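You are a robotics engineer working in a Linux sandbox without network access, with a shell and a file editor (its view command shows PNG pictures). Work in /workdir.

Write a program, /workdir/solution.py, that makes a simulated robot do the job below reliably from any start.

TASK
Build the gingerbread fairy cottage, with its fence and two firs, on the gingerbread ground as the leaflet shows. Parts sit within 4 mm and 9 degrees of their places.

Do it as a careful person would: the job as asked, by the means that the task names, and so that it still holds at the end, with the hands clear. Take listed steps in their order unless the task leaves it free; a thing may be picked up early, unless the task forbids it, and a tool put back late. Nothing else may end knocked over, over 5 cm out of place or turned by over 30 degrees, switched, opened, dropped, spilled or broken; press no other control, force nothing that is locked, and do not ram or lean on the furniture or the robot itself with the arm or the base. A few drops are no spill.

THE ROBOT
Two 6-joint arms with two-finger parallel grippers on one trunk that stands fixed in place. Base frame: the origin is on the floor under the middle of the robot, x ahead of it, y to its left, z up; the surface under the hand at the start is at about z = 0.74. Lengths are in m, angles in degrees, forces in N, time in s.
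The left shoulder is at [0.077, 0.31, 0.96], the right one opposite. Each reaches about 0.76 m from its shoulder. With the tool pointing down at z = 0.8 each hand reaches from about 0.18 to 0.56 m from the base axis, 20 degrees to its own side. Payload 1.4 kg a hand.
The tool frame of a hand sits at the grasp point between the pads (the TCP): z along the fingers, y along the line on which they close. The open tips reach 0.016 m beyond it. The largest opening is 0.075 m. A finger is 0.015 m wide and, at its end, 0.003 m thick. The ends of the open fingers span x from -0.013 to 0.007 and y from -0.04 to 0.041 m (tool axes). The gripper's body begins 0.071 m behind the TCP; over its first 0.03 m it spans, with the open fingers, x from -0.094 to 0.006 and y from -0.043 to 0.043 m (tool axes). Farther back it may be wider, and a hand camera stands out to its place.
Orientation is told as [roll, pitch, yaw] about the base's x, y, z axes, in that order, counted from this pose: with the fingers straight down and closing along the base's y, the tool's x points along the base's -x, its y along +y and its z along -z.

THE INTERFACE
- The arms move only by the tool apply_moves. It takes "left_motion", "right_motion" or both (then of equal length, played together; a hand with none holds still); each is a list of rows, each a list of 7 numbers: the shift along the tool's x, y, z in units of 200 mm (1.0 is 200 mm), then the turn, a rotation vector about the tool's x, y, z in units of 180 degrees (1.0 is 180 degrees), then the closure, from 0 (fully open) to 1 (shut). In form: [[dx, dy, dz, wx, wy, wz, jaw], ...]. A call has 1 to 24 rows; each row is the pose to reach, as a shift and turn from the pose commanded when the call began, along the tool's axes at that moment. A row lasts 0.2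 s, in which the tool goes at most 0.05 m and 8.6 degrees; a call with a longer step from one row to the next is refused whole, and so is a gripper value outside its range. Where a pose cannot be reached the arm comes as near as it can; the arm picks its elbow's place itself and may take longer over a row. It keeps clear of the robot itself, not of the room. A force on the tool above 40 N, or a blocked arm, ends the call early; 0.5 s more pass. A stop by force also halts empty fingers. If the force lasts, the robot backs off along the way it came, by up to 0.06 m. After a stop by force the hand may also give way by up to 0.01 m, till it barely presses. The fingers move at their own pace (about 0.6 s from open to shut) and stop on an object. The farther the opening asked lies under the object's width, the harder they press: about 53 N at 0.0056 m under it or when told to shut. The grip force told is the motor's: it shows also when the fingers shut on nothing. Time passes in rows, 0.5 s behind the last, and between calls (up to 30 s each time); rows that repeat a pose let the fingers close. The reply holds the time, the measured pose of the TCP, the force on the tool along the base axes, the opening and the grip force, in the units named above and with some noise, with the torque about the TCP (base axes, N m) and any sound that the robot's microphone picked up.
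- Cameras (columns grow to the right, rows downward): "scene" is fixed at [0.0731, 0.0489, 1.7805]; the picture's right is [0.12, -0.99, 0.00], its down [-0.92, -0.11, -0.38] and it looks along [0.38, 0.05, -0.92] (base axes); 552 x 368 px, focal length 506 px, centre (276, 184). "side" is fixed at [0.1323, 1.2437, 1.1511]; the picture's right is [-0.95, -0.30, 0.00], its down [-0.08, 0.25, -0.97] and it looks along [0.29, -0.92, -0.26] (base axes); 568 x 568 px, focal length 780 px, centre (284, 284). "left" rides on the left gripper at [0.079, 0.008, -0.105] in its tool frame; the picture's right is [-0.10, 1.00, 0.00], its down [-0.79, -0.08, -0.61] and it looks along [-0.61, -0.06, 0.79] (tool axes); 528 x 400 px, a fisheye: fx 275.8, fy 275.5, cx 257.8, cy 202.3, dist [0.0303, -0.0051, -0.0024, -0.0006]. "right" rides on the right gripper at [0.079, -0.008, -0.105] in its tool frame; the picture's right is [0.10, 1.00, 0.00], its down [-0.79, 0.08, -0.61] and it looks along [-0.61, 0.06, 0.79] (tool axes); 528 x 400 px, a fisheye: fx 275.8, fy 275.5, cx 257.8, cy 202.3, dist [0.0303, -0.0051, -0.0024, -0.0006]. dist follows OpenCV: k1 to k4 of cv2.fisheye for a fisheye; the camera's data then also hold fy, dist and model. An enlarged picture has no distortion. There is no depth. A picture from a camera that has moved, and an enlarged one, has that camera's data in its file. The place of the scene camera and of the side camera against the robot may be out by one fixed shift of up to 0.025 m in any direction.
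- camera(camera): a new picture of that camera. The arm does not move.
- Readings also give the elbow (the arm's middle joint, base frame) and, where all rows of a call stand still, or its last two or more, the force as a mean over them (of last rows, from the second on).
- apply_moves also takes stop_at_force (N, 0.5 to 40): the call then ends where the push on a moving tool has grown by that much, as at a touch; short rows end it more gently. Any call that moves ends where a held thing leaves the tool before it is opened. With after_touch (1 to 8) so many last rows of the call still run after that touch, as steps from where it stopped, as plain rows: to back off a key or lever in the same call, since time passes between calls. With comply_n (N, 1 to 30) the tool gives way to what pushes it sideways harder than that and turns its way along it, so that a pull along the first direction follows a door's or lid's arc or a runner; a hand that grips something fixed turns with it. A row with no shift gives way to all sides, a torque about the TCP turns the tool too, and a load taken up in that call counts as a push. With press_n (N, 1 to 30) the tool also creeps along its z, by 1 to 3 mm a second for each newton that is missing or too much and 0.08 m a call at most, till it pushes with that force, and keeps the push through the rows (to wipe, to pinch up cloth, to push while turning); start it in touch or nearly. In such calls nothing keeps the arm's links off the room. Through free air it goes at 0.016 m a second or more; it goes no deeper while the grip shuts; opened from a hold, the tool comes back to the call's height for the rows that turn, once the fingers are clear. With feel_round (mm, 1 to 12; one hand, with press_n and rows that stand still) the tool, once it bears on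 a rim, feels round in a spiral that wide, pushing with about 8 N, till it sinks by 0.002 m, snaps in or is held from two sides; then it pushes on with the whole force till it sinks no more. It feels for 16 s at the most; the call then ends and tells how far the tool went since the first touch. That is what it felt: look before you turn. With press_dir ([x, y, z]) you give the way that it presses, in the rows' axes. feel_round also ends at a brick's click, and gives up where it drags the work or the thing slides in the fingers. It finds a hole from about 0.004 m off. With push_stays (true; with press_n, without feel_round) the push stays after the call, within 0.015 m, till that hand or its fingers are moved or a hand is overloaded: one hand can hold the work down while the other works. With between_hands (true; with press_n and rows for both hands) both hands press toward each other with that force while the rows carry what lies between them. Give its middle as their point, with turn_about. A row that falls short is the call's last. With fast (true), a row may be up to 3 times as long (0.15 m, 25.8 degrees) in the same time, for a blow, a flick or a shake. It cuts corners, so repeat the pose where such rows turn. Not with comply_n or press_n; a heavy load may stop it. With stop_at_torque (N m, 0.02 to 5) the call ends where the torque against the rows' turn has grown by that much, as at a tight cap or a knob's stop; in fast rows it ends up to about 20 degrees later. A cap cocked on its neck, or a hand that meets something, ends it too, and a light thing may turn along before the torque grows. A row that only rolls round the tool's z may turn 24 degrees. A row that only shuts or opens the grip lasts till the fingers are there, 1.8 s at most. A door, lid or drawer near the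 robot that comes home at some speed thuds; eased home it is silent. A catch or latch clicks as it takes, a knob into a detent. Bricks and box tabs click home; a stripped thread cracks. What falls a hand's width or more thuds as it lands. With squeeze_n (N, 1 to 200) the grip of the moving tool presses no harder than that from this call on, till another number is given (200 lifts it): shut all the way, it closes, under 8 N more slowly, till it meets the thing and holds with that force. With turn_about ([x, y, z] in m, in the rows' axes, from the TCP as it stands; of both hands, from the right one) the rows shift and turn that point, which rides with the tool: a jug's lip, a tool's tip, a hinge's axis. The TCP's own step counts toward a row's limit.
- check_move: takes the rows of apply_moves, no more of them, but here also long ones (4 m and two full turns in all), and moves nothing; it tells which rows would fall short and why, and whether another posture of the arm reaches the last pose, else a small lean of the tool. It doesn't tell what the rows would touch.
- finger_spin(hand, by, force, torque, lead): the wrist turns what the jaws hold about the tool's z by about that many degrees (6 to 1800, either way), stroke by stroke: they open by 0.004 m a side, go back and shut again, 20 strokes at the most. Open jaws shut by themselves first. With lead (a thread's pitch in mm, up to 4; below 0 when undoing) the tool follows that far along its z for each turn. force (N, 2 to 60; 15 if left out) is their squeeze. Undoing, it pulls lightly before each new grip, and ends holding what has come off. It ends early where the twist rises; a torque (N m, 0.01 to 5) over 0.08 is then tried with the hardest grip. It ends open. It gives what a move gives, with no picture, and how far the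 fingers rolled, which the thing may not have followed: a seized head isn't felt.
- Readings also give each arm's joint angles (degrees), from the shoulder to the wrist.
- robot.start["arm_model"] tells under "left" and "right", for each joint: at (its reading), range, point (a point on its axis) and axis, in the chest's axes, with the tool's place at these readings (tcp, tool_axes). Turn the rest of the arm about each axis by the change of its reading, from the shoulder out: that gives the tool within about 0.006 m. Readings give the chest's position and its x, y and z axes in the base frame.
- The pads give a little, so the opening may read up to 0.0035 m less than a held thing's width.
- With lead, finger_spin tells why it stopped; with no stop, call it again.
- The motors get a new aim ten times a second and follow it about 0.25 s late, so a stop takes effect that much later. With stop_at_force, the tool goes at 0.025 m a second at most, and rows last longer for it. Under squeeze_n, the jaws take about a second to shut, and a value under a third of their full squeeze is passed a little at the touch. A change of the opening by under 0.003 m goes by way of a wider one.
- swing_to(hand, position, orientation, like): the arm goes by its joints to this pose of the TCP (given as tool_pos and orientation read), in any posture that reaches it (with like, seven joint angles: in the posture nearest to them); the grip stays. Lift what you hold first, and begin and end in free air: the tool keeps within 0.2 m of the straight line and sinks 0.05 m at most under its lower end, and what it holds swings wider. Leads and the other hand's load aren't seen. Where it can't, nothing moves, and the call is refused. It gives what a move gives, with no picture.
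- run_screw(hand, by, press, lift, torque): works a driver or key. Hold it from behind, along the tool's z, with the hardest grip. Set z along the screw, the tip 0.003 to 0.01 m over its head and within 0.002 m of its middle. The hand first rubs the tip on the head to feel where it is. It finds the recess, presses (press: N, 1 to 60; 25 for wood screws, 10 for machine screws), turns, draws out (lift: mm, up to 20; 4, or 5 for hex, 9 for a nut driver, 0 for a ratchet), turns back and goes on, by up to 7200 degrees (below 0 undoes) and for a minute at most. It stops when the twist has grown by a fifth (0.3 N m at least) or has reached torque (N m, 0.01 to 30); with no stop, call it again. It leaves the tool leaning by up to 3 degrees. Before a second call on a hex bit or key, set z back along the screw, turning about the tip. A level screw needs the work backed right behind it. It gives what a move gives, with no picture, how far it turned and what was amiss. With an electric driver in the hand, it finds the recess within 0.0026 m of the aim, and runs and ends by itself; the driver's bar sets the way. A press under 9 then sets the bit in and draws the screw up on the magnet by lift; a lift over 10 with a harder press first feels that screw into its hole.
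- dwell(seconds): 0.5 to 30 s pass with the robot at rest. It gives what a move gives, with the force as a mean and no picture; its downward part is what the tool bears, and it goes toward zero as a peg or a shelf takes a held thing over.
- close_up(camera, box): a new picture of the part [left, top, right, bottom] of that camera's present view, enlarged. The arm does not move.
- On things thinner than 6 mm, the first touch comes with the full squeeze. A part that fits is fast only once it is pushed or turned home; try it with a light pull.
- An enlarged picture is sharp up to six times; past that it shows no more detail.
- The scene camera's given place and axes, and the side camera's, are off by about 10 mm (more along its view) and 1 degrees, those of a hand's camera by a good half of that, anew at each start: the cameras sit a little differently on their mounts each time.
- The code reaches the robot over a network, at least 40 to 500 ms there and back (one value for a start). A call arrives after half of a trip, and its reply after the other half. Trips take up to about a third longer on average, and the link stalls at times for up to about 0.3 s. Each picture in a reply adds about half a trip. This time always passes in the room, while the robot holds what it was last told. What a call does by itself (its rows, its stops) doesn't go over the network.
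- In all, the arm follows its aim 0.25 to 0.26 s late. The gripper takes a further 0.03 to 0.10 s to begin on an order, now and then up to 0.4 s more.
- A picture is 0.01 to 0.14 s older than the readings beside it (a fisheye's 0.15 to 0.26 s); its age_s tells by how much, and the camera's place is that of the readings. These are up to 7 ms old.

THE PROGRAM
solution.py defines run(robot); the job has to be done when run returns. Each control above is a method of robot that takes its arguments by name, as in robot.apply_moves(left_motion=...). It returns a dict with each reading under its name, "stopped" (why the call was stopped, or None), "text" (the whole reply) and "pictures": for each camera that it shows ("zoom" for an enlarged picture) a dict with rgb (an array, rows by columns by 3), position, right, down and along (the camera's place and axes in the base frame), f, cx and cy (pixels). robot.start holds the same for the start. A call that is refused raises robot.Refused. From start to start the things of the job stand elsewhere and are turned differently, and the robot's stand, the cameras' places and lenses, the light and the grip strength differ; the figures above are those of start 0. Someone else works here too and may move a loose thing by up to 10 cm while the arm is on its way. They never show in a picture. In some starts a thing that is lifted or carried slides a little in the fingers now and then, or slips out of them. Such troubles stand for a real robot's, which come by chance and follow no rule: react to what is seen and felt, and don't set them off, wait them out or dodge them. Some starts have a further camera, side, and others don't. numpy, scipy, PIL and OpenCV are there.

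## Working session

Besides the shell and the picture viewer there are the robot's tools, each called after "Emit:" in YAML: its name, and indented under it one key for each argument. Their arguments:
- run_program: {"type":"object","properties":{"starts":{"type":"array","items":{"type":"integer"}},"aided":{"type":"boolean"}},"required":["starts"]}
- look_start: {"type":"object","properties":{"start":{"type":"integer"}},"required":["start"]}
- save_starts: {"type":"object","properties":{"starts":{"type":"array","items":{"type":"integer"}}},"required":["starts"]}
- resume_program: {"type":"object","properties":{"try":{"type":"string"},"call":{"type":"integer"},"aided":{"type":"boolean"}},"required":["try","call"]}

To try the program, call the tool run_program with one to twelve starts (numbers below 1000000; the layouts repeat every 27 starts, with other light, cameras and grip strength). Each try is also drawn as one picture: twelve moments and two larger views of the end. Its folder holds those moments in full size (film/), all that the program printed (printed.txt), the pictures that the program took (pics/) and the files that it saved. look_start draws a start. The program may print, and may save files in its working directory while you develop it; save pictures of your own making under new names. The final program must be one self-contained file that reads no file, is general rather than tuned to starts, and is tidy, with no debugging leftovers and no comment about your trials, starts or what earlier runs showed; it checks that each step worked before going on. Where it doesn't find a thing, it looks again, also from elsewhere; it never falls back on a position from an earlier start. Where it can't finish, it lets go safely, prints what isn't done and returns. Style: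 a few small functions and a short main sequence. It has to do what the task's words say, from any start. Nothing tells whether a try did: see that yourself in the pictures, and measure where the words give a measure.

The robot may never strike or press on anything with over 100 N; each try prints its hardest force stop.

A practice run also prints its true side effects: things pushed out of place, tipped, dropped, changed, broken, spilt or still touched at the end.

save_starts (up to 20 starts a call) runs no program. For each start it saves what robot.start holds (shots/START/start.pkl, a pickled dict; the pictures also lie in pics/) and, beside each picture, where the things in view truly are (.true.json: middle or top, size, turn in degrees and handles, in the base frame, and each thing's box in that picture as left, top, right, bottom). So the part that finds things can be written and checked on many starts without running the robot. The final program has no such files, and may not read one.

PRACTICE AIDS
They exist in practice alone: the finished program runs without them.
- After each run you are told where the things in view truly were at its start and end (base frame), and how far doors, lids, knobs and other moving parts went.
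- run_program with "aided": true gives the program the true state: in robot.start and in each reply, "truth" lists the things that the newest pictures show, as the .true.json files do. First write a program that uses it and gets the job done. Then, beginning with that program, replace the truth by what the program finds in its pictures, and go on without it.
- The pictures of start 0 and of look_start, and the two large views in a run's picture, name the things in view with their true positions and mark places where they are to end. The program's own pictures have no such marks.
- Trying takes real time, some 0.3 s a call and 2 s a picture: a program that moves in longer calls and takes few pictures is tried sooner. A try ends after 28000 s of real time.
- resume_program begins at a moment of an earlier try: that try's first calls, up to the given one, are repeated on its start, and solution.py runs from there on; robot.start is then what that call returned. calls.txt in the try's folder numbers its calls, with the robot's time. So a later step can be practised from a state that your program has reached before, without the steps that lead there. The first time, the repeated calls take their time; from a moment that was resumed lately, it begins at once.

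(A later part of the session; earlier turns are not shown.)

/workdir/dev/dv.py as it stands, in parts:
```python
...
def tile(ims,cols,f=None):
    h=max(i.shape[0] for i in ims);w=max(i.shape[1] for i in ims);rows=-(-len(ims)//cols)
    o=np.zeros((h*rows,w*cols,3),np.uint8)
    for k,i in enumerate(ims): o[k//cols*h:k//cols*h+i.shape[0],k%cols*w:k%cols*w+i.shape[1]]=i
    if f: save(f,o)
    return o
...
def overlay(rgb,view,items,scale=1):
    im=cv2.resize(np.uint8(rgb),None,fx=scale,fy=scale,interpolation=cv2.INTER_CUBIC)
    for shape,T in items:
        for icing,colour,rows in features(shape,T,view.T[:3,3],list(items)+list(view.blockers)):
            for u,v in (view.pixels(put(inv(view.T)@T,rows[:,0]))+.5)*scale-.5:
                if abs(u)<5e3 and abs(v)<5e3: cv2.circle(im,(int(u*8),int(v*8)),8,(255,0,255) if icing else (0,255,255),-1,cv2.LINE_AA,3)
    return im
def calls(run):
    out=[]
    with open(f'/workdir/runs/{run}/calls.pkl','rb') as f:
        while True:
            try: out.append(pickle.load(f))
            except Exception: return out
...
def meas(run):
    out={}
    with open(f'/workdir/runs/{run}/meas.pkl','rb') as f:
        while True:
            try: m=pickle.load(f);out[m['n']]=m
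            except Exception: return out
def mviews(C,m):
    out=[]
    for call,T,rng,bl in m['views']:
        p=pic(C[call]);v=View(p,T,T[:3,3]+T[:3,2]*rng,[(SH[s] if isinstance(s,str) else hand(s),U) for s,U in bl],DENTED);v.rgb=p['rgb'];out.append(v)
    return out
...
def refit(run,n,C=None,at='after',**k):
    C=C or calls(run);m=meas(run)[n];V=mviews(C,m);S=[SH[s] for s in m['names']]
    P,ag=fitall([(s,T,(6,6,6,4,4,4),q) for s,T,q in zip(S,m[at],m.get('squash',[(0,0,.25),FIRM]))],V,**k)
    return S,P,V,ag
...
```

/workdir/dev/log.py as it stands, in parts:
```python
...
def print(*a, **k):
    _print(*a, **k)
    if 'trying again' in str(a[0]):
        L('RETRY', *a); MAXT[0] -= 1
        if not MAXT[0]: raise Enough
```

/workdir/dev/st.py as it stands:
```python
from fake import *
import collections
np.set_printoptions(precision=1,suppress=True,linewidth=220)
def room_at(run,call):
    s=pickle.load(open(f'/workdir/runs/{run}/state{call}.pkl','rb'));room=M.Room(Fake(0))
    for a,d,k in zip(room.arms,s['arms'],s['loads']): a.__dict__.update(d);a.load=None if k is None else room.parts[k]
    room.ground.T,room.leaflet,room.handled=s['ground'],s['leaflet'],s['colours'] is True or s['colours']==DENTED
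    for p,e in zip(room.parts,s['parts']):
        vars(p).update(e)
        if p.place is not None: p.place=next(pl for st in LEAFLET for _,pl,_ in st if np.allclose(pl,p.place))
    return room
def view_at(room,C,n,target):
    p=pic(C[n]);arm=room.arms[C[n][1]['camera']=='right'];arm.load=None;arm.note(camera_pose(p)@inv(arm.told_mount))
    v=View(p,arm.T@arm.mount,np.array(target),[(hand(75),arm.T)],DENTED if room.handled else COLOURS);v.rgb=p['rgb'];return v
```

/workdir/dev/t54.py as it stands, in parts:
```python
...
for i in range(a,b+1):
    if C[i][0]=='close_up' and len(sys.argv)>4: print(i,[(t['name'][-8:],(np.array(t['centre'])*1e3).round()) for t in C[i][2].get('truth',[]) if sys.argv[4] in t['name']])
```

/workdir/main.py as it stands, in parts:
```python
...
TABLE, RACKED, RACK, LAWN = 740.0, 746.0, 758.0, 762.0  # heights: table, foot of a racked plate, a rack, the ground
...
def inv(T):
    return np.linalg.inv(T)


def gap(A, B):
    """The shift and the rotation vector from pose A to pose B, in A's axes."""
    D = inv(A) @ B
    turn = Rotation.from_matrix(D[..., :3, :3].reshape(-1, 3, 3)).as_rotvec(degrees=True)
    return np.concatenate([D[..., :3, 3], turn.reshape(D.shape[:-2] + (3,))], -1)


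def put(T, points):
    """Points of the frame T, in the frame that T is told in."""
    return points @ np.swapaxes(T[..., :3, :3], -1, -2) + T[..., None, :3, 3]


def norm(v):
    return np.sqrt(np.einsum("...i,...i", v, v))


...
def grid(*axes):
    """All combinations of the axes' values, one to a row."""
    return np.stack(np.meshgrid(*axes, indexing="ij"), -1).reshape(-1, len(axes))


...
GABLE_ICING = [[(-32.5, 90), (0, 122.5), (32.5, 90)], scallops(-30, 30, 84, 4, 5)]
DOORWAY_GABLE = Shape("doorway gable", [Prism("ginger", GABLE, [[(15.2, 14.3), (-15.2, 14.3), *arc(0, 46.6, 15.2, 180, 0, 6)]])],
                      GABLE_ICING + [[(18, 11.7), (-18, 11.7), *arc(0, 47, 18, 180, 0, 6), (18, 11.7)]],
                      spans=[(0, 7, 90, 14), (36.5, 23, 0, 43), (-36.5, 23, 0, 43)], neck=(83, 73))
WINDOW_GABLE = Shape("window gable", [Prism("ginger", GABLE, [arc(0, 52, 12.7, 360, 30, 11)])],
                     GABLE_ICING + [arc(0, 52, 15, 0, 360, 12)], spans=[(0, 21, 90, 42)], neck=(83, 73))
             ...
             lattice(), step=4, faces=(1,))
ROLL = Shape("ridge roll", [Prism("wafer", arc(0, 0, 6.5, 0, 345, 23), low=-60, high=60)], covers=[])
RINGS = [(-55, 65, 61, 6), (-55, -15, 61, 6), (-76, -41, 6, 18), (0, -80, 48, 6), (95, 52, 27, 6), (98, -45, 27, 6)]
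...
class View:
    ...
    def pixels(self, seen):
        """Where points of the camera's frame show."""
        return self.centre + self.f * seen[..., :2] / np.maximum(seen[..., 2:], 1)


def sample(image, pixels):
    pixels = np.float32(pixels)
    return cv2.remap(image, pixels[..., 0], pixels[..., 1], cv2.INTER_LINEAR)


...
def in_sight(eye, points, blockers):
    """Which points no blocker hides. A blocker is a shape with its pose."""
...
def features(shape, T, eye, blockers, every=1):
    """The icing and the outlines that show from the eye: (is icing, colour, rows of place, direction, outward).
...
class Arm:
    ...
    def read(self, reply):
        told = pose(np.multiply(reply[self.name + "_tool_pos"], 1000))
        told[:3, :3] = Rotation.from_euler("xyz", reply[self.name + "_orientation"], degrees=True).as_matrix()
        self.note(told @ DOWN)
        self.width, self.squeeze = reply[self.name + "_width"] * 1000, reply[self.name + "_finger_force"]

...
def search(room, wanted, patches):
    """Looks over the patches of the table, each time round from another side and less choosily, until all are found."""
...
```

View /workdir/v/a.png

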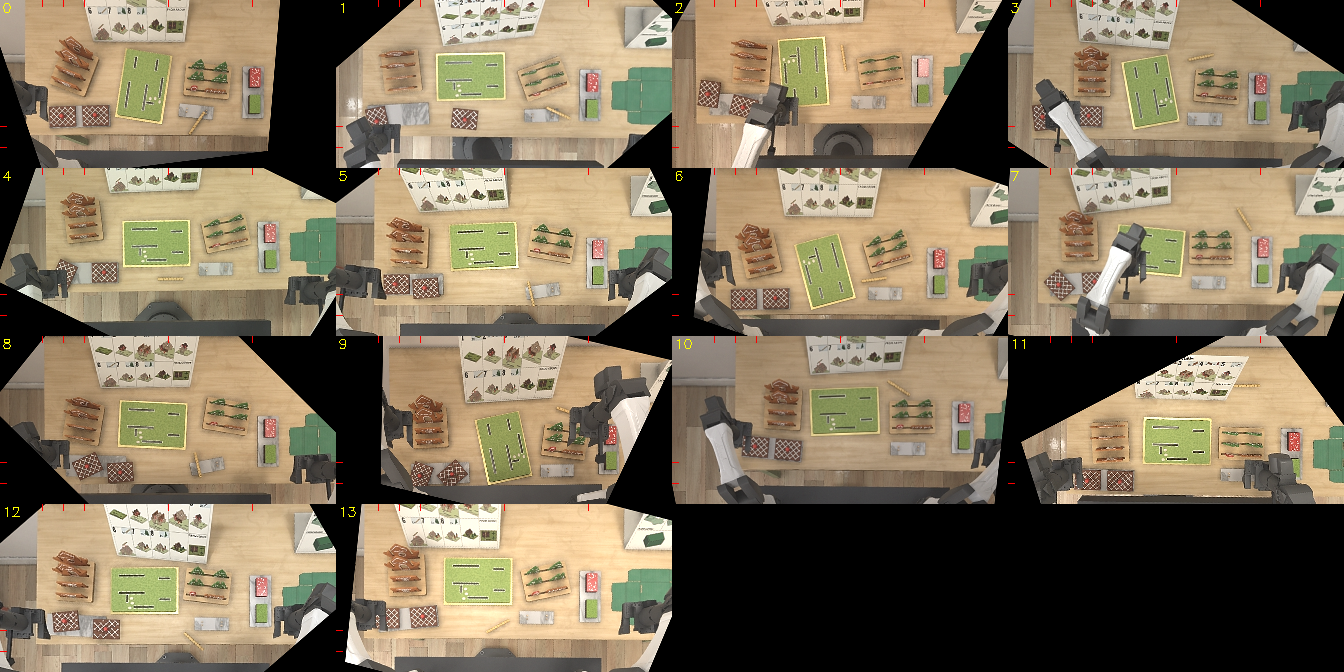

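```bash
cd /workdir; for r in 2 27 34; do echo == $r; ./lg 024_start$r "STATE drawn" | awk '/STATE built window/{exit} {print}' | grep -v "seated\|let_go\|push_home\|TRUE\|TROUBLE\|pose \|identify" | sed 's/measure True//; s/ground \[.*//; s/ F \[.*//; s/doorway gable/dg/; s/window gable/wg/' | cut -c1-105 | head -27; done
```

```text
== 2
 104 291 STATE drawn
 106 320  [106] dg [0.81] moved [0.7 1 -0.6 -0.3 -0.2 0.]
 106 320 plan dg left w73 tips [0 86.5 4.9] z [0 -0.81 0.59] cost 1.5;
 108 323  [106, 108] dg [0.81 0.7] moved [1.7 -0.1 -0.9 -0.3 0.1 -0.1]
 111 329 stroke passed -2.7 sq 75.1/0 tool [-3.9 -0.4 -0.5 0.3 -0.9 0.]
 112 332 stroke passed 0.4 sq 75.1/0 tool [2.1 -0.2 -1 -0.2 0.6 0.]
 113 335 stroke passed -0.2 sq 75.1/0 tool [0.5 -0.1 -0.7 0 0.1 -0.1]
 114 338 clasp -> 69.9 6.5
 119 348  [118, 119] dg [0.73 0.8] moved [0.8 -1.3 8.4 0.9 0.8 -0.3] 
 121 353 stroke passed 3.8 sq 68.2/8 load [-0.1 -3.9 -0.5 0.2 -0.2 0.2]
 122 354 start_in True [-0.7 10.3 -0.5 1.5 0.3 -2.4]
 128 362  [127, 128] dg [0.74 0.85] moved [-0.5 0.7 -2.1 4.6 -0.3 -1.1] 
 130 367 stroke passed 0.4 sq 68.2/8 load [-0.1 -0.5 -0.1 0.1 0.3 -0.]
 131 368 start_in False [1.2 13.4 0.8 3.8 0.3 -2.1]
 134 370  [133, 134] dg [0.76 0.83] moved [0.1 0 -1 2 0.3 0.2] 
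 136 374 stroke passed 3.8 sq 68.2/8 load [-0.7 -3.9 -0.5 -0.2 0 -0.3]
 137 376 start_in True [-2.3 9.9 1.3 5.8 0.4 -2.9]
 143 384  [142, 143] dg [0.71 0.8] moved [-0.1 0 -3.2 7.5 0.7 -0.1] 
 145 389 stroke passed 1.0 sq 68.2/7 load [0 -0.8 1.7 -0.1 -0.1 0.]
 146 390 start_in False [0.4 13.4 0.5 5.6 0.1 -2.2]
 149 391  [148, 149] dg [0.72 0.87] moved [0 -0.1 -1.1 2.5 0.1 0.3] 
 151 396 stroke passed 1.4 sq 68.2/8 load [1 -1.3 0.9 -0.2 -0.2 0.3]
 152 397 start_in False [1.1 13.5 1.9 5.5 0.2 -2.2]
 155 399  [154, 155] dg [0.71 0.86] moved [0.1 0 -1 2.2 -0.1 0.2] 
 157 404 stroke passed 4.1 sq 68.2/8 load [-0.5 -4.3 -2.6 0.6 0.3 -0.4]
 158 405 start_in True [-0.8 9.6 2.8 -0.5 0.3 -2.9]
 163 414 RETRY the dg slipped out of the left hand; trying again
== 27
 100 278 STATE drawn
 102 303  [102] dg [0.8] moved [0.1 1 -0.4 -0.3 0 0.2]
 102 303 plan dg left w73 tips [0 85.5 4.8] z [0 -0.89 0.45] cost 1.0;
 105 310  [102, 105] dg [0.8 0.75] moved [1.6 -0.2 -1.4 -0.1 0.2 -0.2]
 108 315 stroke passed -1.8 sq 75.2/0 tool [-3.2 -0.1 -0.4 -0.1 -0.5 -0.1]
 109 318 stroke passed 1.0 sq 75.2/0 tool [2.5 0 -0.2 0.2 0.4 0.2]
 110 321 stroke passed 0.3 sq 75.2/0 tool [0.1 0.4 0.3 -0.1 0.1 0.]
 111 328 clasp -> 0.2 0.0
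 115 333 RETRY the fingers missed the dg; trying again
 117 336  [117] 
 119 340  [119] dg [0.75] moved [-4.1 -1.1 -13.3 -12.9 -0.2 -0.]
 119 340 plan dg left w73 tips [0 83.3 1.8] z [0 -0.99 0.16] cost 0.7;
 121 345  [119, 121] dg [0.75 0.79] moved [2.7 -0.7 0.8 -0.1 0.2 0.]
 124 350 stroke passed -2.1 sq 75.2/0 tool [-1.3 -0.6 -1.9 0.2 -0.1 0.1]
 125 353 clasp -> 72.6 4.0
 131 363  [131] 
 131 363 plan dg left w7 tips [0 85.3 2.8] z [0 -0.99 0.16] cost 1.9;
 133 370 RETRY the dg slipped out of the left hand; trying again
 135 373  [135] 
 139 380 measure False [139, 137] dg [0 0.] moved [0 0 0 0 0 0.] 
 141 385 measure False [141, 139, 137] dg [0 0 0.01] moved [0 0 0 0 0 0.] 
 143 389 measure False [143, 141, 139, 137] dg [0 0 0 0.02] moved [0 0 0 0 0 0.] 
 161 421  [161] dg [0.86] moved [-1.3 0.1 0.4 0 0.2 -0.2]
 161 421 plan dg left w73 tips [0 87.2 -4.2] z [0 -0.71 -0.71] cost 3.2;
 164 426  [161, 164] dg [0.86 0.7] moved [-2 0.2 0.5 0 0.1 0.1]
 167 432 stroke passed -1.9 sq 75.0/0 tool [-2.6 -0.6 -0.2 -0.1 -0.3 -0.1]
 168 435 clasp -> 70.7 5.7
== 34
 94 240 STATE drawn
 96 269  [96] dg [0.87] moved [-1.9 -0.5 1.3 -0.1 0.1 -0.]
 96 269 plan dg left w73 tips [0 85.5 4.8] z [0 -0.89 0.45] cost 1.0;
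 98 274  [96, 98] dg [0.88 0.77] moved [1.2 1.7 1.3 -0.5 0 -0.1]
 101 280 stroke passed -2.3 sq 75.0/0 tool [-4.6 0.8 -0.3 -0.2 -1.3 0.]
 102 283 stroke passed -0.1 sq 75.0/0 tool [3.5 -0.2 -1.9 0 1.1 -0.1]
 103 286 stroke passed -0.2 sq 75.0/1 tool [1.2 -1.5 -0.8 0.1 0.2 0.1]
 104 288 clasp -> 70.0 9.8
 109 299  [108, 109] dg [0.48 0.82] moved [0 -3.6 8.7 2.2 0 0.2] 
 111 304 stroke passed 1.2 sq 68.3/7 load [-0.4 -1 3 -0.4 0 -0.]
 112 305 start_in False [-0.8 12.9 3.5 2.8 0 -2.2]
 115 307  [114, 115] dg [0.65 0.9] moved [0.1 -0.1 -1.1 2.9 0.2 0.2] 
 117 312 stroke passed 1.0 sq 68.3/7 load [0.6 -0.7 2.1 -0.3 0 -0.1]
 118 313 start_in False [-0.4 13.2 2.2 5.7 0.1 -2.3]
 121 315  [120, 121] dg [0.66 0.91] moved [0.1 0.1 -1.6 3 0 0.3] 
 123 320 stroke passed 1.2 sq 68.3/7 load [-0.6 -1 2.5 -0.5 -0.1 -0.]
 124 321 start_in False [-0.7 13.1 4 5.5 0.1 -2.2]
 127 322  [126, 127] dg [0.66 0.92] moved [0.1 0 -1.3 2.8 -0.1 0.1] 
 132 332 RETRY the dg slipped out of the left hand; trying again
 134 336  [134] 
 138 343  [138, 136] dg [0.57 0.24] moved [2.6 -7.6 0.8 -0.8 -0.1 0.] 
 138 343 plan dg left w73 tips [0 83.3 1.8] z [0 -0.99 0.16] cost 0.8;
 141 350  [138, 136, 141] dg [0.72 0.72 0.79] moved [-1.8 -11.4 3.4 0.5 0 1.7]
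 144 356 stroke passed -2.9 sq 75.1/0 tool [-1.4 -0.1 -2.7 0.2 -0.3 -0.1]
 145 359 stroke passed -2.6 sq 75.1/0 tool [-0.4 0.1 -2.6 -0.1 0 -0.]
 146 362 stroke passed -2.6 sq 75.1/0 tool [0 -0.5 -2.6 0 0.1 0.2]
 147 365 clasp -> 70.3 3.9
```

```bash
cd /workdir; for r in 2 4 27 28 34; do echo == $r; ./lg 024_start$r "STATE drawn" 250 | awk '/plan wall/{exit} {print}' | grep "plan .* gable\|clasp\|start_in\|push_home\|STATE built\|RETRY\|gable.*ground" | sed 's/measure True \[[0-9, ]*\]//; s/ ground \[.*//; s/ F \[.*//; s/doorway gable/dg/; s/window gable/wg/; s/tips \[[^]]*\]//; s/cost.*//; s/; trying again//; s/start_in True.*/in/; s/start_in False.*/-/; s/push_home True.*/HOME/; s/push_home False.*/stuck/; s/ [dw]g \[[0-9. ]*\] moved \[[-0-9.]* [-0-9.]* \([-0-9.]*\) \([-0-9.]*\) .*/ (\1,\2)/' | awk '{n=$1;$1="";$2="";s=$0; if ($3=="plan") printf "\n%s%s",n,s; else printf "%s",s}' | sed 's/  */ /g' | cut -c1-220; echo; done
```

```text
== 2

106 plan dg left w73 z [0 -0.81 0.59] clasp -> 69.9 6.5 (8.4,0.9) in stuck (-2.1,4.6) - (-1,2) in stuck (-3.2,7.5) - (-1.1,2.5) - (-1,2.2) in push_home TROUBLE the left arm was stopped: stopped in row 7 (left hand): the 
169 plan dg left w73 z [0 -0.95 0.31] clasp -> 68.9 5.8 (-2.1,-1.9) in HOME (0.3,-1) (-0.1,0.9) STATE built dg
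195 plan wg left w73 z [0 -0.71 0.71] clasp -> 68.7 6.5 (7,1.1) in HOME measure False [214, 215] (0,0) (-1.3,0.5) (0.3,0.6) STATE built wg (2.1,0.1) (1.3,-1.1)

== 4

159 plan dg left w73 z [0 -0.95 -0.31] RETRY the dg is no longer where it was
217 plan dg left w73 z [0 -0.71 -0.71] clasp -> 70.8 5.7 (-2.7,7.2) in HOME (0.9,-2.1) (1.4,1.4) STATE built dg
245 plan wg
261 plan wg left w73 z [0 -0.71 -0.71] clasp -> 68.9 5.8 (-4.6,7.4) in HOME (1.8,-1.2) (0,0.9) STATE built wg (3.1,0.2) (-0.1,0.3)

== 27

102 plan dg left w73 z [0 -0.89 0.45] clasp -> 0.2 0.0 RETRY the fingers missed the dg
119 plan dg left w73 z [0 -0.99 0.16] clasp -> 72.6 4.0 RETRY the left arm was stopped: stopped in row 1 (left hand): the held thing left the tool; the commanded pose is now the measured one
131 plan dg left w7 z [0 -0.99 0.16] RETRY the dg slipped out of the left hand measure False [139, 137] (0,0) measure False [141, 139, 137] (0,0) measure False [143, 141, 139, 137] (0,0)
161 plan dg left w73 z [0 -0.71 -0.71] clasp -> 70.7 5.7 (-1.2,4.7) in HOME (1.3,-1.3) (-0.5,0.9) STATE built dg
187 plan wg left w73 z [0 -0.81 -0.59] clasp -> 68.6 6.4 (-4.5,1) in HOME (-0.6,0.4) (0,-0.1) STATE built wg (0.6,-0.1) (2.1,-0.1)

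== 28

119 plan dg left w73 z [0 -0.89 -0.45] clasp -> 67.9 8.4 (-0.8,2) in HOME (0.5,-0.8) (0.2,0.6) STATE built dg
144 plan wg left w73 z [0 -0.81 0.59] clasp -> 68.5 7.1 (5.5,2.8) - (-1.2,2.5) - (-0.7,1.7) - (0.4,3.6) - (-1,2.3) - (-1.7,2.9) - (-1.1,2.3) - RETRY the wg does not go in
199 plan wg left w70 z [-0.01 -0.59 0.8] (-0.5,1.4) in HOME measure False [209, 210] (0,0) (-2.4,2.5) (1.6,1.3) (0.3,0.1) (-0.7,0) (-1.4,0.1) (0.9,-0.1) STATE built wg (-0.9,0) (0.3,0)

== 34

96 plan dg left w73 z [0 -0.89 0.45] clasp -> 70.0 9.8 (8.7,2.2) - (-1.1,2.9) - (-1.6,3) - (-1.3,2.8) start_in TROUBLE the left arm was stopped: stopped in row 11 (left hand): the held thing left the tool; the commanded 
138 plan dg left w73 z [0 -0.99 0.16] clasp -> 70.3 3.9 RETRY the left arm was stopped: stopped in row 5 (left hand): the held thing left the tool; the commanded pose is now the measured one
152 plan dg left w20 z [0 -0.99 0.16] RETRY the dg slipped out of the left hand (0.4,-0.2) STATE built dg
180 plan wg left w73 z [0 -0.81 -0.59] clasp -> 67.7 8.1 (-4.2,1.7) in HOME (1,-0.3) (-0.7,0.2) STATE built wg (-5.7,0.6) (-4.5,0.3) (-1.2,0) (-1.9,0.1)
```

```bash
cd /workdir/dev; cat > t56.py <<'EOF'
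from st import *
ims=[]
for run,ns in (('024_start34',(109,127)),('024_start2',(119,149)),('024_start28',(None,)),('024_start4',(None,))):
    C=calls(run);MS=meas(run)
    if ns==(None,): ns=[n for n,m in MS.items() if m['names']==['doorway gable','ground']][:1]
    for n in ns:
        m=MS[n];V=mviews(C,m);v=V[0];T=m['after'][0];S=SH[m['names'][0]]
        H,U=min([(s,U) for s,U in v.blockers if isinstance(s,Hand)],key=lambda x:norm((x[1]-T)[:3,3]))
        im=cv2.resize(np.uint8(np.clip(v.rgb*1.6,0,255)),None,fx=3,fy=3,interpolation=cv2.INTER_CUBIC);px=lambda P:np.int32((v.pixels(put(inv(v.T),P))+.5)*3)
        for sd in(-1,1):
            y=sd*H.opening/2;cv2.polylines(im,[px(put(U,np.array([(7,y,-26),(7,y,16),(-7,y,16),(-41,y,-26)])))],False,(0,255,255),1)
        c=px(put(T,np.array([[0,92,0]])))[0];r=int(60*v.f/v.range*3)
        ims.append(cv2.resize(cv2.getRectSubPix(im,(2*r,2*r),tuple(map(float,c))),(400,400),interpolation=cv2.INTER_AREA))
        g=inv(T)@U;print(run,n,'corner',put(g,np.array([[7,0,16]]))[0],'z',g[:3,2].round(2))
tile(ims,3,'/workdir/v/a.png')
EOF
python3 t56.py
```

```text
024_start34 109 corner [ -0.2  86.  -11.9] z [-0.  -0.9  0.5]
024_start34 127 corner [  0.1  83.8 -11.6] z [-0.  -0.8  0.6]
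024_start2 119 corner [-0.8 83.5 -9.8] z [-0.  -0.8  0.6]
024_start2 149 corner [-0.2 81.  -7.6] z [-0.  -0.6  0.8]
024_start28 130 corner [ 0.5 87.5  0.8] z [ 0.  -0.9 -0.4]
024_start4 231 corner [ 0.1 87.9  0.2] z [ 0.  -0.8 -0.6]
```

View /workdir/v/a.png

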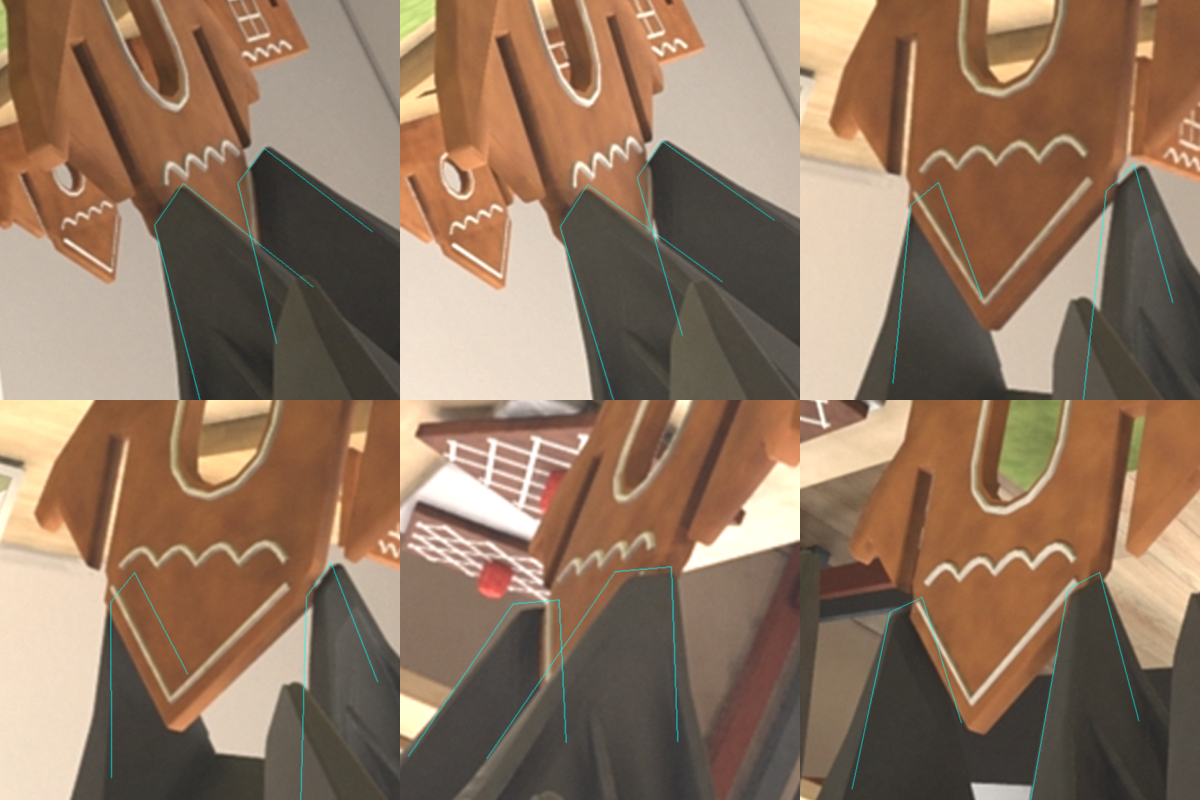

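```bash
cd /workdir; f(){ grep -v "seated\|let_go\|TRUE\|TROUBLE\|pose \|identify" | sed 's/measure True//; s/ridge roll/roll/; s/; trying again//; s/ sq [0-9.\/]*//' | cut -c1-118; }; echo == 4; ./lg 024_start4 | awk '/STATE drawn/{exit} {print}' | f | head -22; echo == 34; ./lg 024_start34 "plan ridge" | f | head -14; for r in 27 28; do echo == $r;  ./lg 024_start$r "plan ridge" | f | head -9; done; echo == 2;  ./lg 024_start2 "plan fence" | f | head -12
```

```text
== 4
 83 198 STATE surveyed
 85 205  [85] wall [0.77] moved [-2.3 1.4 -0.6 0.2 -0.3 -0.1]
 88 217  [85, 88] wall [0.76 0.81] moved [1 -0.4 -1.9 0.2 0.1 0.2]
 91 223 stroke passed 1.9 tool [0.1 -0.4 1.9 0 -0.1 0.2] F [-3.1, 0.6, 0.7]
 96 235 towed wall [-49.8 -4.9 -0.] [505.9 376.5 775.] [array([-0.1, 0.6, -0.1, 0.2, 0 , -0.2]), array([0.1, 0.1, 0.5,
 96 235 pull [-156.3 3.1 0.] [521.3 46.9] -90
 98 269  [98] roll [0.8] moved [-0.7 1.4 -1 -0.9 0.2 -0.]
 101 276  [98, 101] roll [0.8 0.84] moved [1.5 -1.9 -0.9 0.3 0 0.]
 104 283 stroke passed 1.5 tool [0.8 -0.2 1.5 0.1 -0.2 -0.] F [-0.9, 1.6, 0.5]
 105 286 clasp -> 7.6 8.9
 109 292 RETRY the fingers missed the roll
 109 292 pull [-156.3 3.1 0.] [521.3 46.9] -90
 111 325  [111] roll [0.44] moved [-6.7 -16.2 -0.2 -16.6 -3.9 -0.6]
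 114 332  [111, 114] roll [0.5 0.72] moved [-5 12.4 6.1 15.9 4.6 0.7]
 114 332 RETRY the roll has moved
 114 332 pull [-156.3 3.1 0.] [521.3 46.9] -90
 116 363  [116] roll [0.65] moved [0.9 3.7 -1.4 -0.8 -0.7 -0.]
 119 370  [116, 119] roll [0.63 0.75] moved [-0.2 -0.8 1.3 0.6 0.6 0.]
 122 377 stroke passed 0.3 tool [1.2 0.1 0.3 0.1 0.2 -0.1] F [-0.4, -0.3, 0.8]
 123 380 clasp -> 7.7 10.4
 127 386 RETRY the fingers missed the roll
 127 386 pull [-156.3 3.1 0.] [521.3 46.9] -90
== 34
 676 1403 plan roll right w13 tips [0 -1 39.4] z [0 -0.87 -0.5] cost 6.4;
 679 1412  [676, 679] roll [0.84 0.8] moved [-1.9 -0.3 0.6 -0.3 0 0.]
 682 1418 stroke passed 1.5 tool [1.7 1.3 1.5 -0.2 0.4 0.5] F [-2.4, -0.4, 0.7]
 683 1421 stroke passed 2.5 tool [-0.1 0.1 2.5 -0.1 -0.1 -0.2] F [-2.3, -0.3, 1.2]
 684 1424 clasp -> 7.0 10.3
 688 1429 RETRY the fingers missed the roll
 690 1434  [690] ground [0.8] moved [-1.3 1.3 -0.7 0.1 -0.1 0.3]
 692 1436  [692] roll [0.79] moved [2.1 -1 -2.2 -0.6 0.5 0.]
 692 1436 plan roll right w13 tips [0 -1 39.4] z [0 -0.87 -0.5] cost 6.9;
 695 1444  [692, 695] roll [0.76 0.81] moved [-2.2 -0.7 -2.1 0.5 -0.1 -0.]
 698 1450 stroke passed -0.8 tool [2.2 1.6 -0.8 -0.4 0.6 0.7] F [-1.2, -0.1, 2.9]
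 699 1453 stroke passed 0.3 tool [-0.8 -0.8 0.3 0.1 -0.3 -0.2] F [6.6, -2.7, 1.8]
 700 1456 clasp -> 4.0 11.3
 704 1462 RETRY the fingers missed the roll
== 27
 596 1278 plan roll left w13 tips [0.6 -2.5 -0.7] z [0.22 -0.94 -0.26] cost 4.3;
 599 1290  [596, 599] roll [0.81 0.81] moved [0.6 0.4 -1.4 0.8 -0.2 0.]
 602 1295 stroke passed 0.5 tool [-0.1 -0.7 0.5 0 -0.1 0.1] F [-0.2, 0.7, 0.3]
 603 1298 clasp -> 10.0 6.1
 608 1309  [607, 608] roll [0.26 0.63] moved [-0.4 0.8 -4.8 3.8 1.3 -0.1] ground [0.37 0.65] moved [0 -0.1 -0.5 0 -0.1
 610 1314 stroke passed 1.6 load [0.9 -1.4 0.6 -0.2 0 0.2] F [0.2, 0.0, 0.6]
 610 1314 lay_on True [0.2 1.5 0.6 -0.2 0 0.2] F [0.2, 0.0, 0.6]
 612 1314  [611, 612] roll [0.24 0.68] moved [-1.6 4.5 4.7 -3.7 -1.4 1.2] ground [0.28 0.71] moved [-0.5 -0.6 -0.3 0 0
 614 1320  [614, 611, 612] roll [0.3 0.27 0.7] moved [-0.1 0.3 0.2 -0.2 -0.1 1.5] ground [0.25 0.34 0.73] moved [0.4 0
== 28
 765 1714 plan roll right w13 tips [0 -1 19.4] z [0 -0.87 -0.5] cost 7.0;
 769 1728  [765, 769] roll [0.8 0.65] moved [2.2 -1.7 0.3 -1.1 0 0.]
 772 1734 stroke passed 2.4 tool [0.9 0.7 2.4 -0.1 0.1 -0.3] F [0.7, 1.1, 0.7]
 773 1738 clasp -> 10.5 4.9
 778 1749 measure False [777, 778] roll [0.7 0.54] moved [0 0 0 0 0 -0.] ground [0 0.06] moved [0 0 0 0 0 -0.]
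 780 1755  [780, 777, 778] roll [0.72 0.7 0.53] moved [1.2 0.7 -1.9 0.8 0.1 0.3] ground [0.28 0 0.56] moved [-2.4 1.5 
 782 1761 stroke passed -2.1 load [-1.2 1.8 1 -0.1 0.3 -0.] F [-0.4, -0.5, 0.7]
 782 1761 lay_on True [-1.9 4.8 1 -0.1 0.3 -0.] F [-0.4, -0.5, 0.7]
 784 1761  [783, 784] roll [0.59 0.56] moved [-0.2 -0.5 -0.8 0 0.1 -0.2] ground [0.4 0.49] moved [-0.3 -1 -0.4 0 0 0.1
== 2
 301 663 plan fence right w7 tips [-9.9 24.4 0.] z [0.64 -0.77 0.] cost 7.6;
 304 673  [301, 304] fence [0.76 0.57] moved [0.2 0.3 -0.9 1.3 0.6 0.3]
 307 679 stroke passed 0.6 tool [1.6 0.5 0.6 -0.4 0.1 0.2] F [-5.5, 0.7, 0.5]
 308 682 clasp -> 5.3 8.1
 313 694  [312, 313] fence [0.6 0.59] moved [0.2 2.1 0.6 0 0.4 0.4] ground [0.75 0.64] moved [1.3 3.6 -0.7 0 0.1 -0.4]
 314 696 RETRY the right arm is at the end of its reach
 316 698  [316] ground [0.68] moved [1.7 -1.7 1.3 0 -0.3 0.7]
 316 698 plan fence right w7 tips [-11 20.8 -0.7] z [0.64 -0.77 0.] cost 2.5;
 321 706  [320, 321] fence [0.57 0.52] moved [1.4 -0.6 1.3 0.1 -1.1 -0.2] ground [0.78 0.66] moved [-1.7 1.4 -1.3 0 0.
 322 708 RETRY the right arm is at the end of its reach
 324 710  [324] ground [0.71] moved [2.5 -1.2 0.5 0 -0.3 0.6]
 324 710 plan fence right w7 tips [-12.4 21.4 -1.8] z [0.64 -0.77 -0.01] cost 3.6;
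```

```bash
cd /workdir; f(){ grep -v "let_go\|TRUE\|TROUBLE\|pose \|identify\|stroke" | sed 's/measure True//; s/ridge roll/roll/; s/; trying again//; s/ sq [0-9.\/]*//; s/ ground \[.*//; s/ F \[.*//' | cut -c1-125; };  ./lg 024_start27 "plan door " 200| awk '/plan roof/{exit} {print}' | f | grep -v "\] door \[" | head -30; echo; ./lg 024_start27 "plan roof" 200 | grep "plan\|clasp\|RETRY\|STATE\|seated.*False\|straight" | f | head -48
```

```text
 324 714 plan door right w7 tips [0.9 25.4 0.] z [-0.64 -0.77 0.] cost 8.7;
 331 734 clasp -> 6.5 4.5
 339 749 start_in False [-3.2 12.6 -0.3 0.2 0.3 -4.2]
 345 757 start_in True [0.5 7.3 0.2 0.2 -0.1 -3.6]
 346 759 push_home True [-1.4 0.8 0.4 0.1 0.1 -0.6]
 358 779 start_in True [0.5 7.7 1.8 -0.2 0.3 -3.4]
 361 785 push_home False [-1.7 2.6 0.4 0.1 0.3 -0.5]
 367 793 start_in True [1 7.4 -0.5 0.2 0.3 -3.5]
 370 800 push_home False [-2.2 3.3 -0.8 0 0.3 -0.8]
 376 807 start_in False [-4 13.2 -1.2 0.2 0.2 -4.5]
 382 815 start_in False [-2.7 12.3 0.2 0.3 0 -4.1]
 388 822 start_in False [-1.8 12.6 -2.5 0.3 -0.1 -4.1]
 389 824 RETRY the door does not go in
 391 827  [391]
 391 827 plan door right w8 tips [0.6 18.8 -0.8] z [-0.62 -0.79 -0.] cost 21.5; left w30 tips [0 14 -2.5] z [0 0 -1.] cost 16
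 391 827 plan door right w8 tips [0.6 18.8 -0.8] z [-0.62 -0.79 -0.] cost 13.4; left w30 tips [0 13.8 -0.3] z [0 0.5 0.87] co
 391 827 plan door left w7 tips [6 32.5 0.] z [0 -1 0.] cost 7.0;
 391 827 plan door right w8 tips [0.6 18.8 -0.8] z [-0.62 -0.79 -0.] cost 12.8; left w30 tips [0 13.8 -0.3] z [0 0.5 0.87] co
 391 827 plan door left w30 tips [0 30.1 3.4] z [0 -0.95 0.31] cost 18.8; right w30 tips [0 13.8 0.3] z [0 0.5 -0.87] cost 14
 391 827 plan door right w8 tips [0.6 18.8 -0.8] z [-0.62 -0.79 -0.] cost 13.4; left w30 tips [0 13.8 -0.3] z [0 0.5 0.87] co
 402 888 clasp -> 28.6 6.3
 417 920 clasp -> 23.1 6.6
 429 943 start_in True [0 10.1 -0.3 0.9 0.2 -3.5]
 430 945 push_home True [-0.2 0.3 -1 0.2 0 0.1]
 432 945 seated door True [-0.2 0.8 -0.8 1 -0.5 -0.1]
 438 951 seated door True [-0.6 0.5 -0.8 0.4 -0.1 -0.2]
 438 951 STATE checked door
 440 955  [440]
 442 959 plan door left w7 tips [6 32.5 0.] z [0 -1 0.] cost 7.3;
 449 978 clasp -> 6.6 5.4

 480 1036 plan roof left w18 tips [0.8 -0.8 9.4] z [0.41 -0.41 -0.82] cost 4.3;
 488 1056 clasp -> 17.3 8.2
 504 1080 STATE built roof
 508 1090 STATE checked doorway gable
 512 1098 STATE checked window gable
 516 1106 STATE checked roof
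 518 1110 plan roof left w18 tips [-0.6 1 9.4] z [-0.29 0.5 -0.82] cost 2.9;
 525 1128 clasp -> 16.9 8.3
 535 1159 RETRY the roof cannot be made out over its place
 537 1166 plan roof left w18 tips [-0.4 0.8 7.1] z [-0.29 0.5 -0.82] cost 1.4;
 556 1200 STATE built roof
 560 1209 STATE checked doorway gable
 564 1221 STATE checked window gable
 568 1228 STATE checked roof
 572 1239 seated roof False [1.9 2.9 -2.4 0.6 0.1 0.6]
 572 1239 seated roof False [1.9 2.9 -2.4 0.6 0.1 0.6]
 572 1239 plan roof left w18 tips [-1.1 0 9.4] z [-0.57 0 -0.82] cost 1.8;
 579 1256 clasp -> 16.9 8.7
 594 1275 STATE checked roof
 596 1278 plan roll left w13 tips [0.6 -2.5 -0.7] z [0.22 -0.94 -0.26] cost 4.3;
 603 1298 clasp -> 10.0 6.1
 612 1314 seated roll False [-1.5 6.2 5.9 -3.9 -1.3 0.]
 614 1320 seated roll False [-1.2 6.6 6.1 -4.1 -1.3 0.]
 616 1326 seated roll False [-1.4 6.5 6.1 -3.7 -1.1 0.]
 629 1339 STATE built roll
 631 1343 plan forked fir half right w38 tips [0 63.5 -4.8] z [0 -0.89 -0.45] cost 1.5;
 638 1360 clasp -> 37.4 6.8
 655 1383 STATE built forked fir half
 657 1387 plan forked fir half right w38 tips [0 62.1 3.4] z [0 -0.95 0.31] cost 0.8;
 664 1402 clasp -> 38.5 3.9
 687 1433 STATE built forked fir half
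 691 1439 STATE checked forked fir half
 693 1444 plan pointed fir half 
 693 1444 plan pointed fir half right w38 tips [0 49.3 1.8] z [0 -0.99 0.16] cost 2.3;
 693 1444 plan pointed fir half left w38 tips [0 49.3 1.8] z [0 -0.99 0.16] cost 1.0;
 695 1458 plan pointed fir half right w38 tips [0 49.3 1.8] z [0 -0.99 0.16] cost 2.3;
 702 1476 clasp -> 37.9 5.7
 725 1513 STATE checked pointed fir half
 731 1525 plan pointed fir half left w38 tips [0 49.3 1.8] z [0 -0.99 0.16] cost 1.9;
 738 1543 clasp -> 37.2 7.6
 759 1578 STATE built pointed fir half
 763 1584 STATE checked forked fir half
 765 1588 plan pointed fir half right w38 tips [0 49.3 1.8] z [0 -0.99 0.16] cost 1.8;
 772 1605 clasp -> 37.6 7.4
 822 1695 STATE built pointed fir half
 826 1706 seated doorway gable False [-1.3 3 -0.9 -0.3 -0.3 -0.3]
 826 1706 RETRY no hand can get at the doorway gable
 834 1724 STATE checked doorway gable
```

```bash
cd /workdir; ./lg 024_start27 "plan door " 200| awk '$1>=335 && $1<=376' | grep "measure\|seated" | sed 's/measure True//; s/ ground \[.*//' | cut -c1-95 | head -12; cd dev; cat > t57.py <<'EOF'
from st import *
for run in('024_start4','024_start34','024_start27','024_start28'):
    C=calls(run);o=[];prev=None
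    for i,(name,kw,d) in enumerate(C):
        if name=='apply_moves' and 'squeeze_n' in kw:
            h='left' if 'left_motion' in kw else 'right';w=d[h+'_width']*1e3
            nxt=[e[2][h+'_width']*1e3 for e in C[i+1:i+9] if h+'_width' in e[2] and e[0]=='apply_moves'][:3]
            if 3<w<14 or 20<w<30: o.append(f"{i}:{w:.1f}/{d[h+'_finger_force']:.0f}{'!' if d['stopped'] else ''}>{nxt[-1]:.1f}")
    print(run,*o)
EOF
python3 t57.py
```

```text
 336 743  [335, 336] door [0.51 0.48] moved [-2.3 5.5 0.7 0.2 0.5 -1.6]
 342 751  [341, 342] door [0.62 0.51] moved [-0.1 -0.2 -0.1 -0.1 -0.1 -0.4]
 348 759 measure False [347, 348] door [0.12 0.] moved [0 0 0 0 0 -0.]
 350 764 measure False [350, 347, 348] door [0 0 0.] moved [0 0 0 0 0 -0.]
 352 768 measure False [352, 350, 347, 348] door [0 0.14 0 0.04] moved [0 0 0 0 0 -0.]
 355 772  [354, 355] door [0.56 0.48] moved [0.4 0.2 0.1 0.2 -0.1 -1.5]
 364 787  [363, 364] door [0.56 0.61] moved [-0.1 -0.4 -0.1 -0.1 -0.1 -0.5]
 373 801  [372, 373] door [0.55 0.47] moved [-0.1 0.3 0.1 0.1 0.1 -1.]
024_start4 105:7.6/9>49.6 123:7.7/10>50.4 135:8.6/7>8.5 304:5.5/8>5.5 343:6.6/8>4.5 373:5.3/8>5.3 426:6.4/7>6.4 619:4.4/10>50.4 636:4.3/10>50.2
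024_start34 259:6.2/9>6.2 297:5.7/9>5.7 328:6.0/9>6.0 381:5.6/9>5.6 418:28.1/10>28.1 429:27.6/11>27.7 445:5.4/10>5.2 684:7.0/10>49.9 700:4.0/11>50.0 717:4.1/20>49.7 733:4.3/12>50.1
024_start27 228:4.6/8>4.6 266:4.9/7>4.8 296:6.0/24>6.3 331:6.5/4>6.5 402:28.6/6>28.6 417:23.1/7>23.1 449:6.6/5>6.6 603:10.0/6>10.0
024_start28 265:6.2/8>6.2 305:6.5/10>6.5 335:4.4/6>4.4 361:5.5/8>5.5 773:10.5/5>10.5
```

```bash
cd /workdir/dev; cat > t58.py <<'EOF'
from st import *
np.set_printoptions(precision=2)
run='024_start27';C=calls(run);ims=[]
for n in(348,352):
    S,P,V,ag=refit(run,n,C,at='before');m=meas(run)[n];print(n,ag.ravel(),gap(m['before'][0],P[0]),[sum(len(g[2]) for g in features(S[0],m['before'][0],v.T[:3,3],list(zip(S,m['before']))+v.blockers)) for v in V])
for v,T in zip(V,P[2:]):
    v.T=T;im=overlay(np.clip(v.rgb*1.3,0,255),v,[(S[0],P[0])],2);c=(v.pixels(put(inv(v.T)@P[0],S[0].middle[None]))[0]+.5)*2;r=int(50*v.f/v.range*2)
    ims.append(cv2.resize(cv2.getRectSubPix(im,(2*r,2*r),tuple(map(float,c))),(280,280),interpolation=cv2.INTER_AREA))
tile(ims,4,'/workdir/v/a.png')
EOF
python3 t58.py
```

```text
348 [0.17 0.23 0.44 0.6 ] [ 0.15 -0.29  0.05  0.59  0.14  0.43] [22, 41]
352 [0.35 0.14 0.17 0.23 0.43 0.67 0.48 0.59] [-0.02  0.23 -0.01  0.42  0.01 -0.44] [37, 37, 22, 41]
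```

View /workdir/v/a.png

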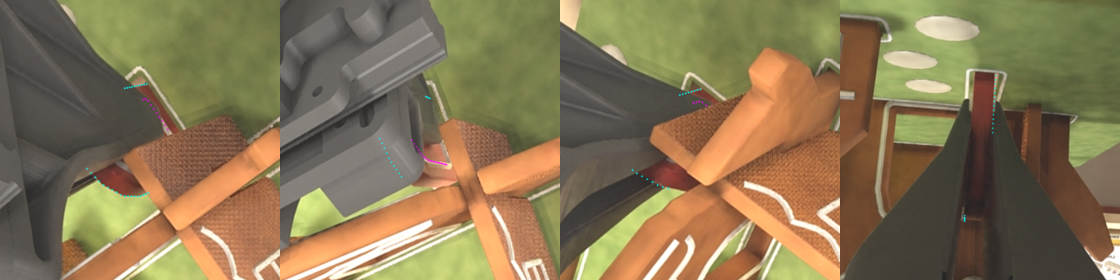

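```bash
cd /workdir/dev; cat > t59.py <<'EOF'
from st import *
import glob,re
ims=[]
for s in(8,4,2,27,28,34):
    run=f'024_start{s}';n=int(re.search(r'(\d+) +\d+ cpu *\d+ STATE surveyed',open(f'../runs/{run}/log.txt').read())[1]);room=room_at(run,n);C=calls(run)
    front=min(put(p.T,p.shape.cloud)[:,0].min() for p in room.parts)
    P=grid(np.arange(200,480,4),np.arange(-400,500,4),(TABLE+8,));grey=np.zeros(len(P));cnt=np.zeros(len(P));o=[]
    for i in range(35,n):
        if C[i][0]=='close_up':
            v=view_at(room,C,i,(400,0,760));px=v.pixels(put(inv(v.T),P));ok=((px>3)&(px<np.array(v.layers.shape[1::-1])-4)).all(1)&(put(inv(v.T),P)[:,2]>50)
            ok[ok]=in_sight(v.T[:3,3],P[ok],v.hands)
            if ok.sum()<1500: continue
            w=sample(cv2.blur(v.layers,(5,5)),px[None])[0];rb=w[:,0]+w[:,1]
            o.append(np.round([np.percentile(rb[ok],2),np.median(rb[ok])],2).tolist());grey+=ok*rb;cnt+=ok
    print(s,round(front),o[:5])
    im=np.uint8(np.clip(grey/np.maximum(cnt,1)*300,0,255)+0*cnt).reshape(70,-1)[::-1,::-1].copy();im=cv2.applyColorMap(im,cv2.COLORMAP_JET)[...,::-1]*(cnt>0).reshape(70,-1)[::-1,::-1,None]
    ims.append(cv2.resize(np.uint8(im),None,fx=2,fy=2))
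tile(ims,2,'/workdir/v/a.png')
EOF
python3 t59.py
```

```text
8 203 [[0.1599999964237213, 0.6100000143051147], [0.15000000596046448, 0.5799999833106995], [0.17000000178813934, 0.5], [0.1599999964237213, 0.5099999904632568], [0.18000000715255737, 0.5]]
4 310 [[0.009999999776482582, 0.3100000023841858], [0.019999999552965164, 0.3199999928474426], [-0.009999999776482582, 0.28999999165534973], [0.0, 0.30000001192092896], [0.019999999552965164, 0.3100000023841858]]
2 317 [[0.10999999940395355, 0.4399999976158142], [0.14000000059604645, 0.4699999988079071], [0.14000000059604645, 0.46000000834465027], [0.14000000059604645, 0.4399999976158142], [0.10999999940395355, 0.4300000071525574]]
27 246 [[0.11999999731779099, 0.41999998688697815], [0.30000001192092896, 0.4399999976158142], [0.09000000357627869, 0.41999998688697815], [0.10999999940395355, 0.4399999976158142], [0.11999999731779099, 0.4000000059604645]]
28 255 [[0.05999999865889549, 0.38999998569488525], [0.07999999821186066, 0.38999998569488525], [0.09000000357627869, 0.38999998569488525], [0.07999999821186066, 0.4000000059604645], [0.05999999865889549, 0.38999998569488525]]
34 249 [[0.05999999865889549, 0.3799999952316284], [0.07000000029802322, 0.3700000047683716], [0.07999999821186066, 0.3700000047683716], [0.05999999865889549, 0.38999998569488525], [0.09000000357627869, 0.4000000059604645]]
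```

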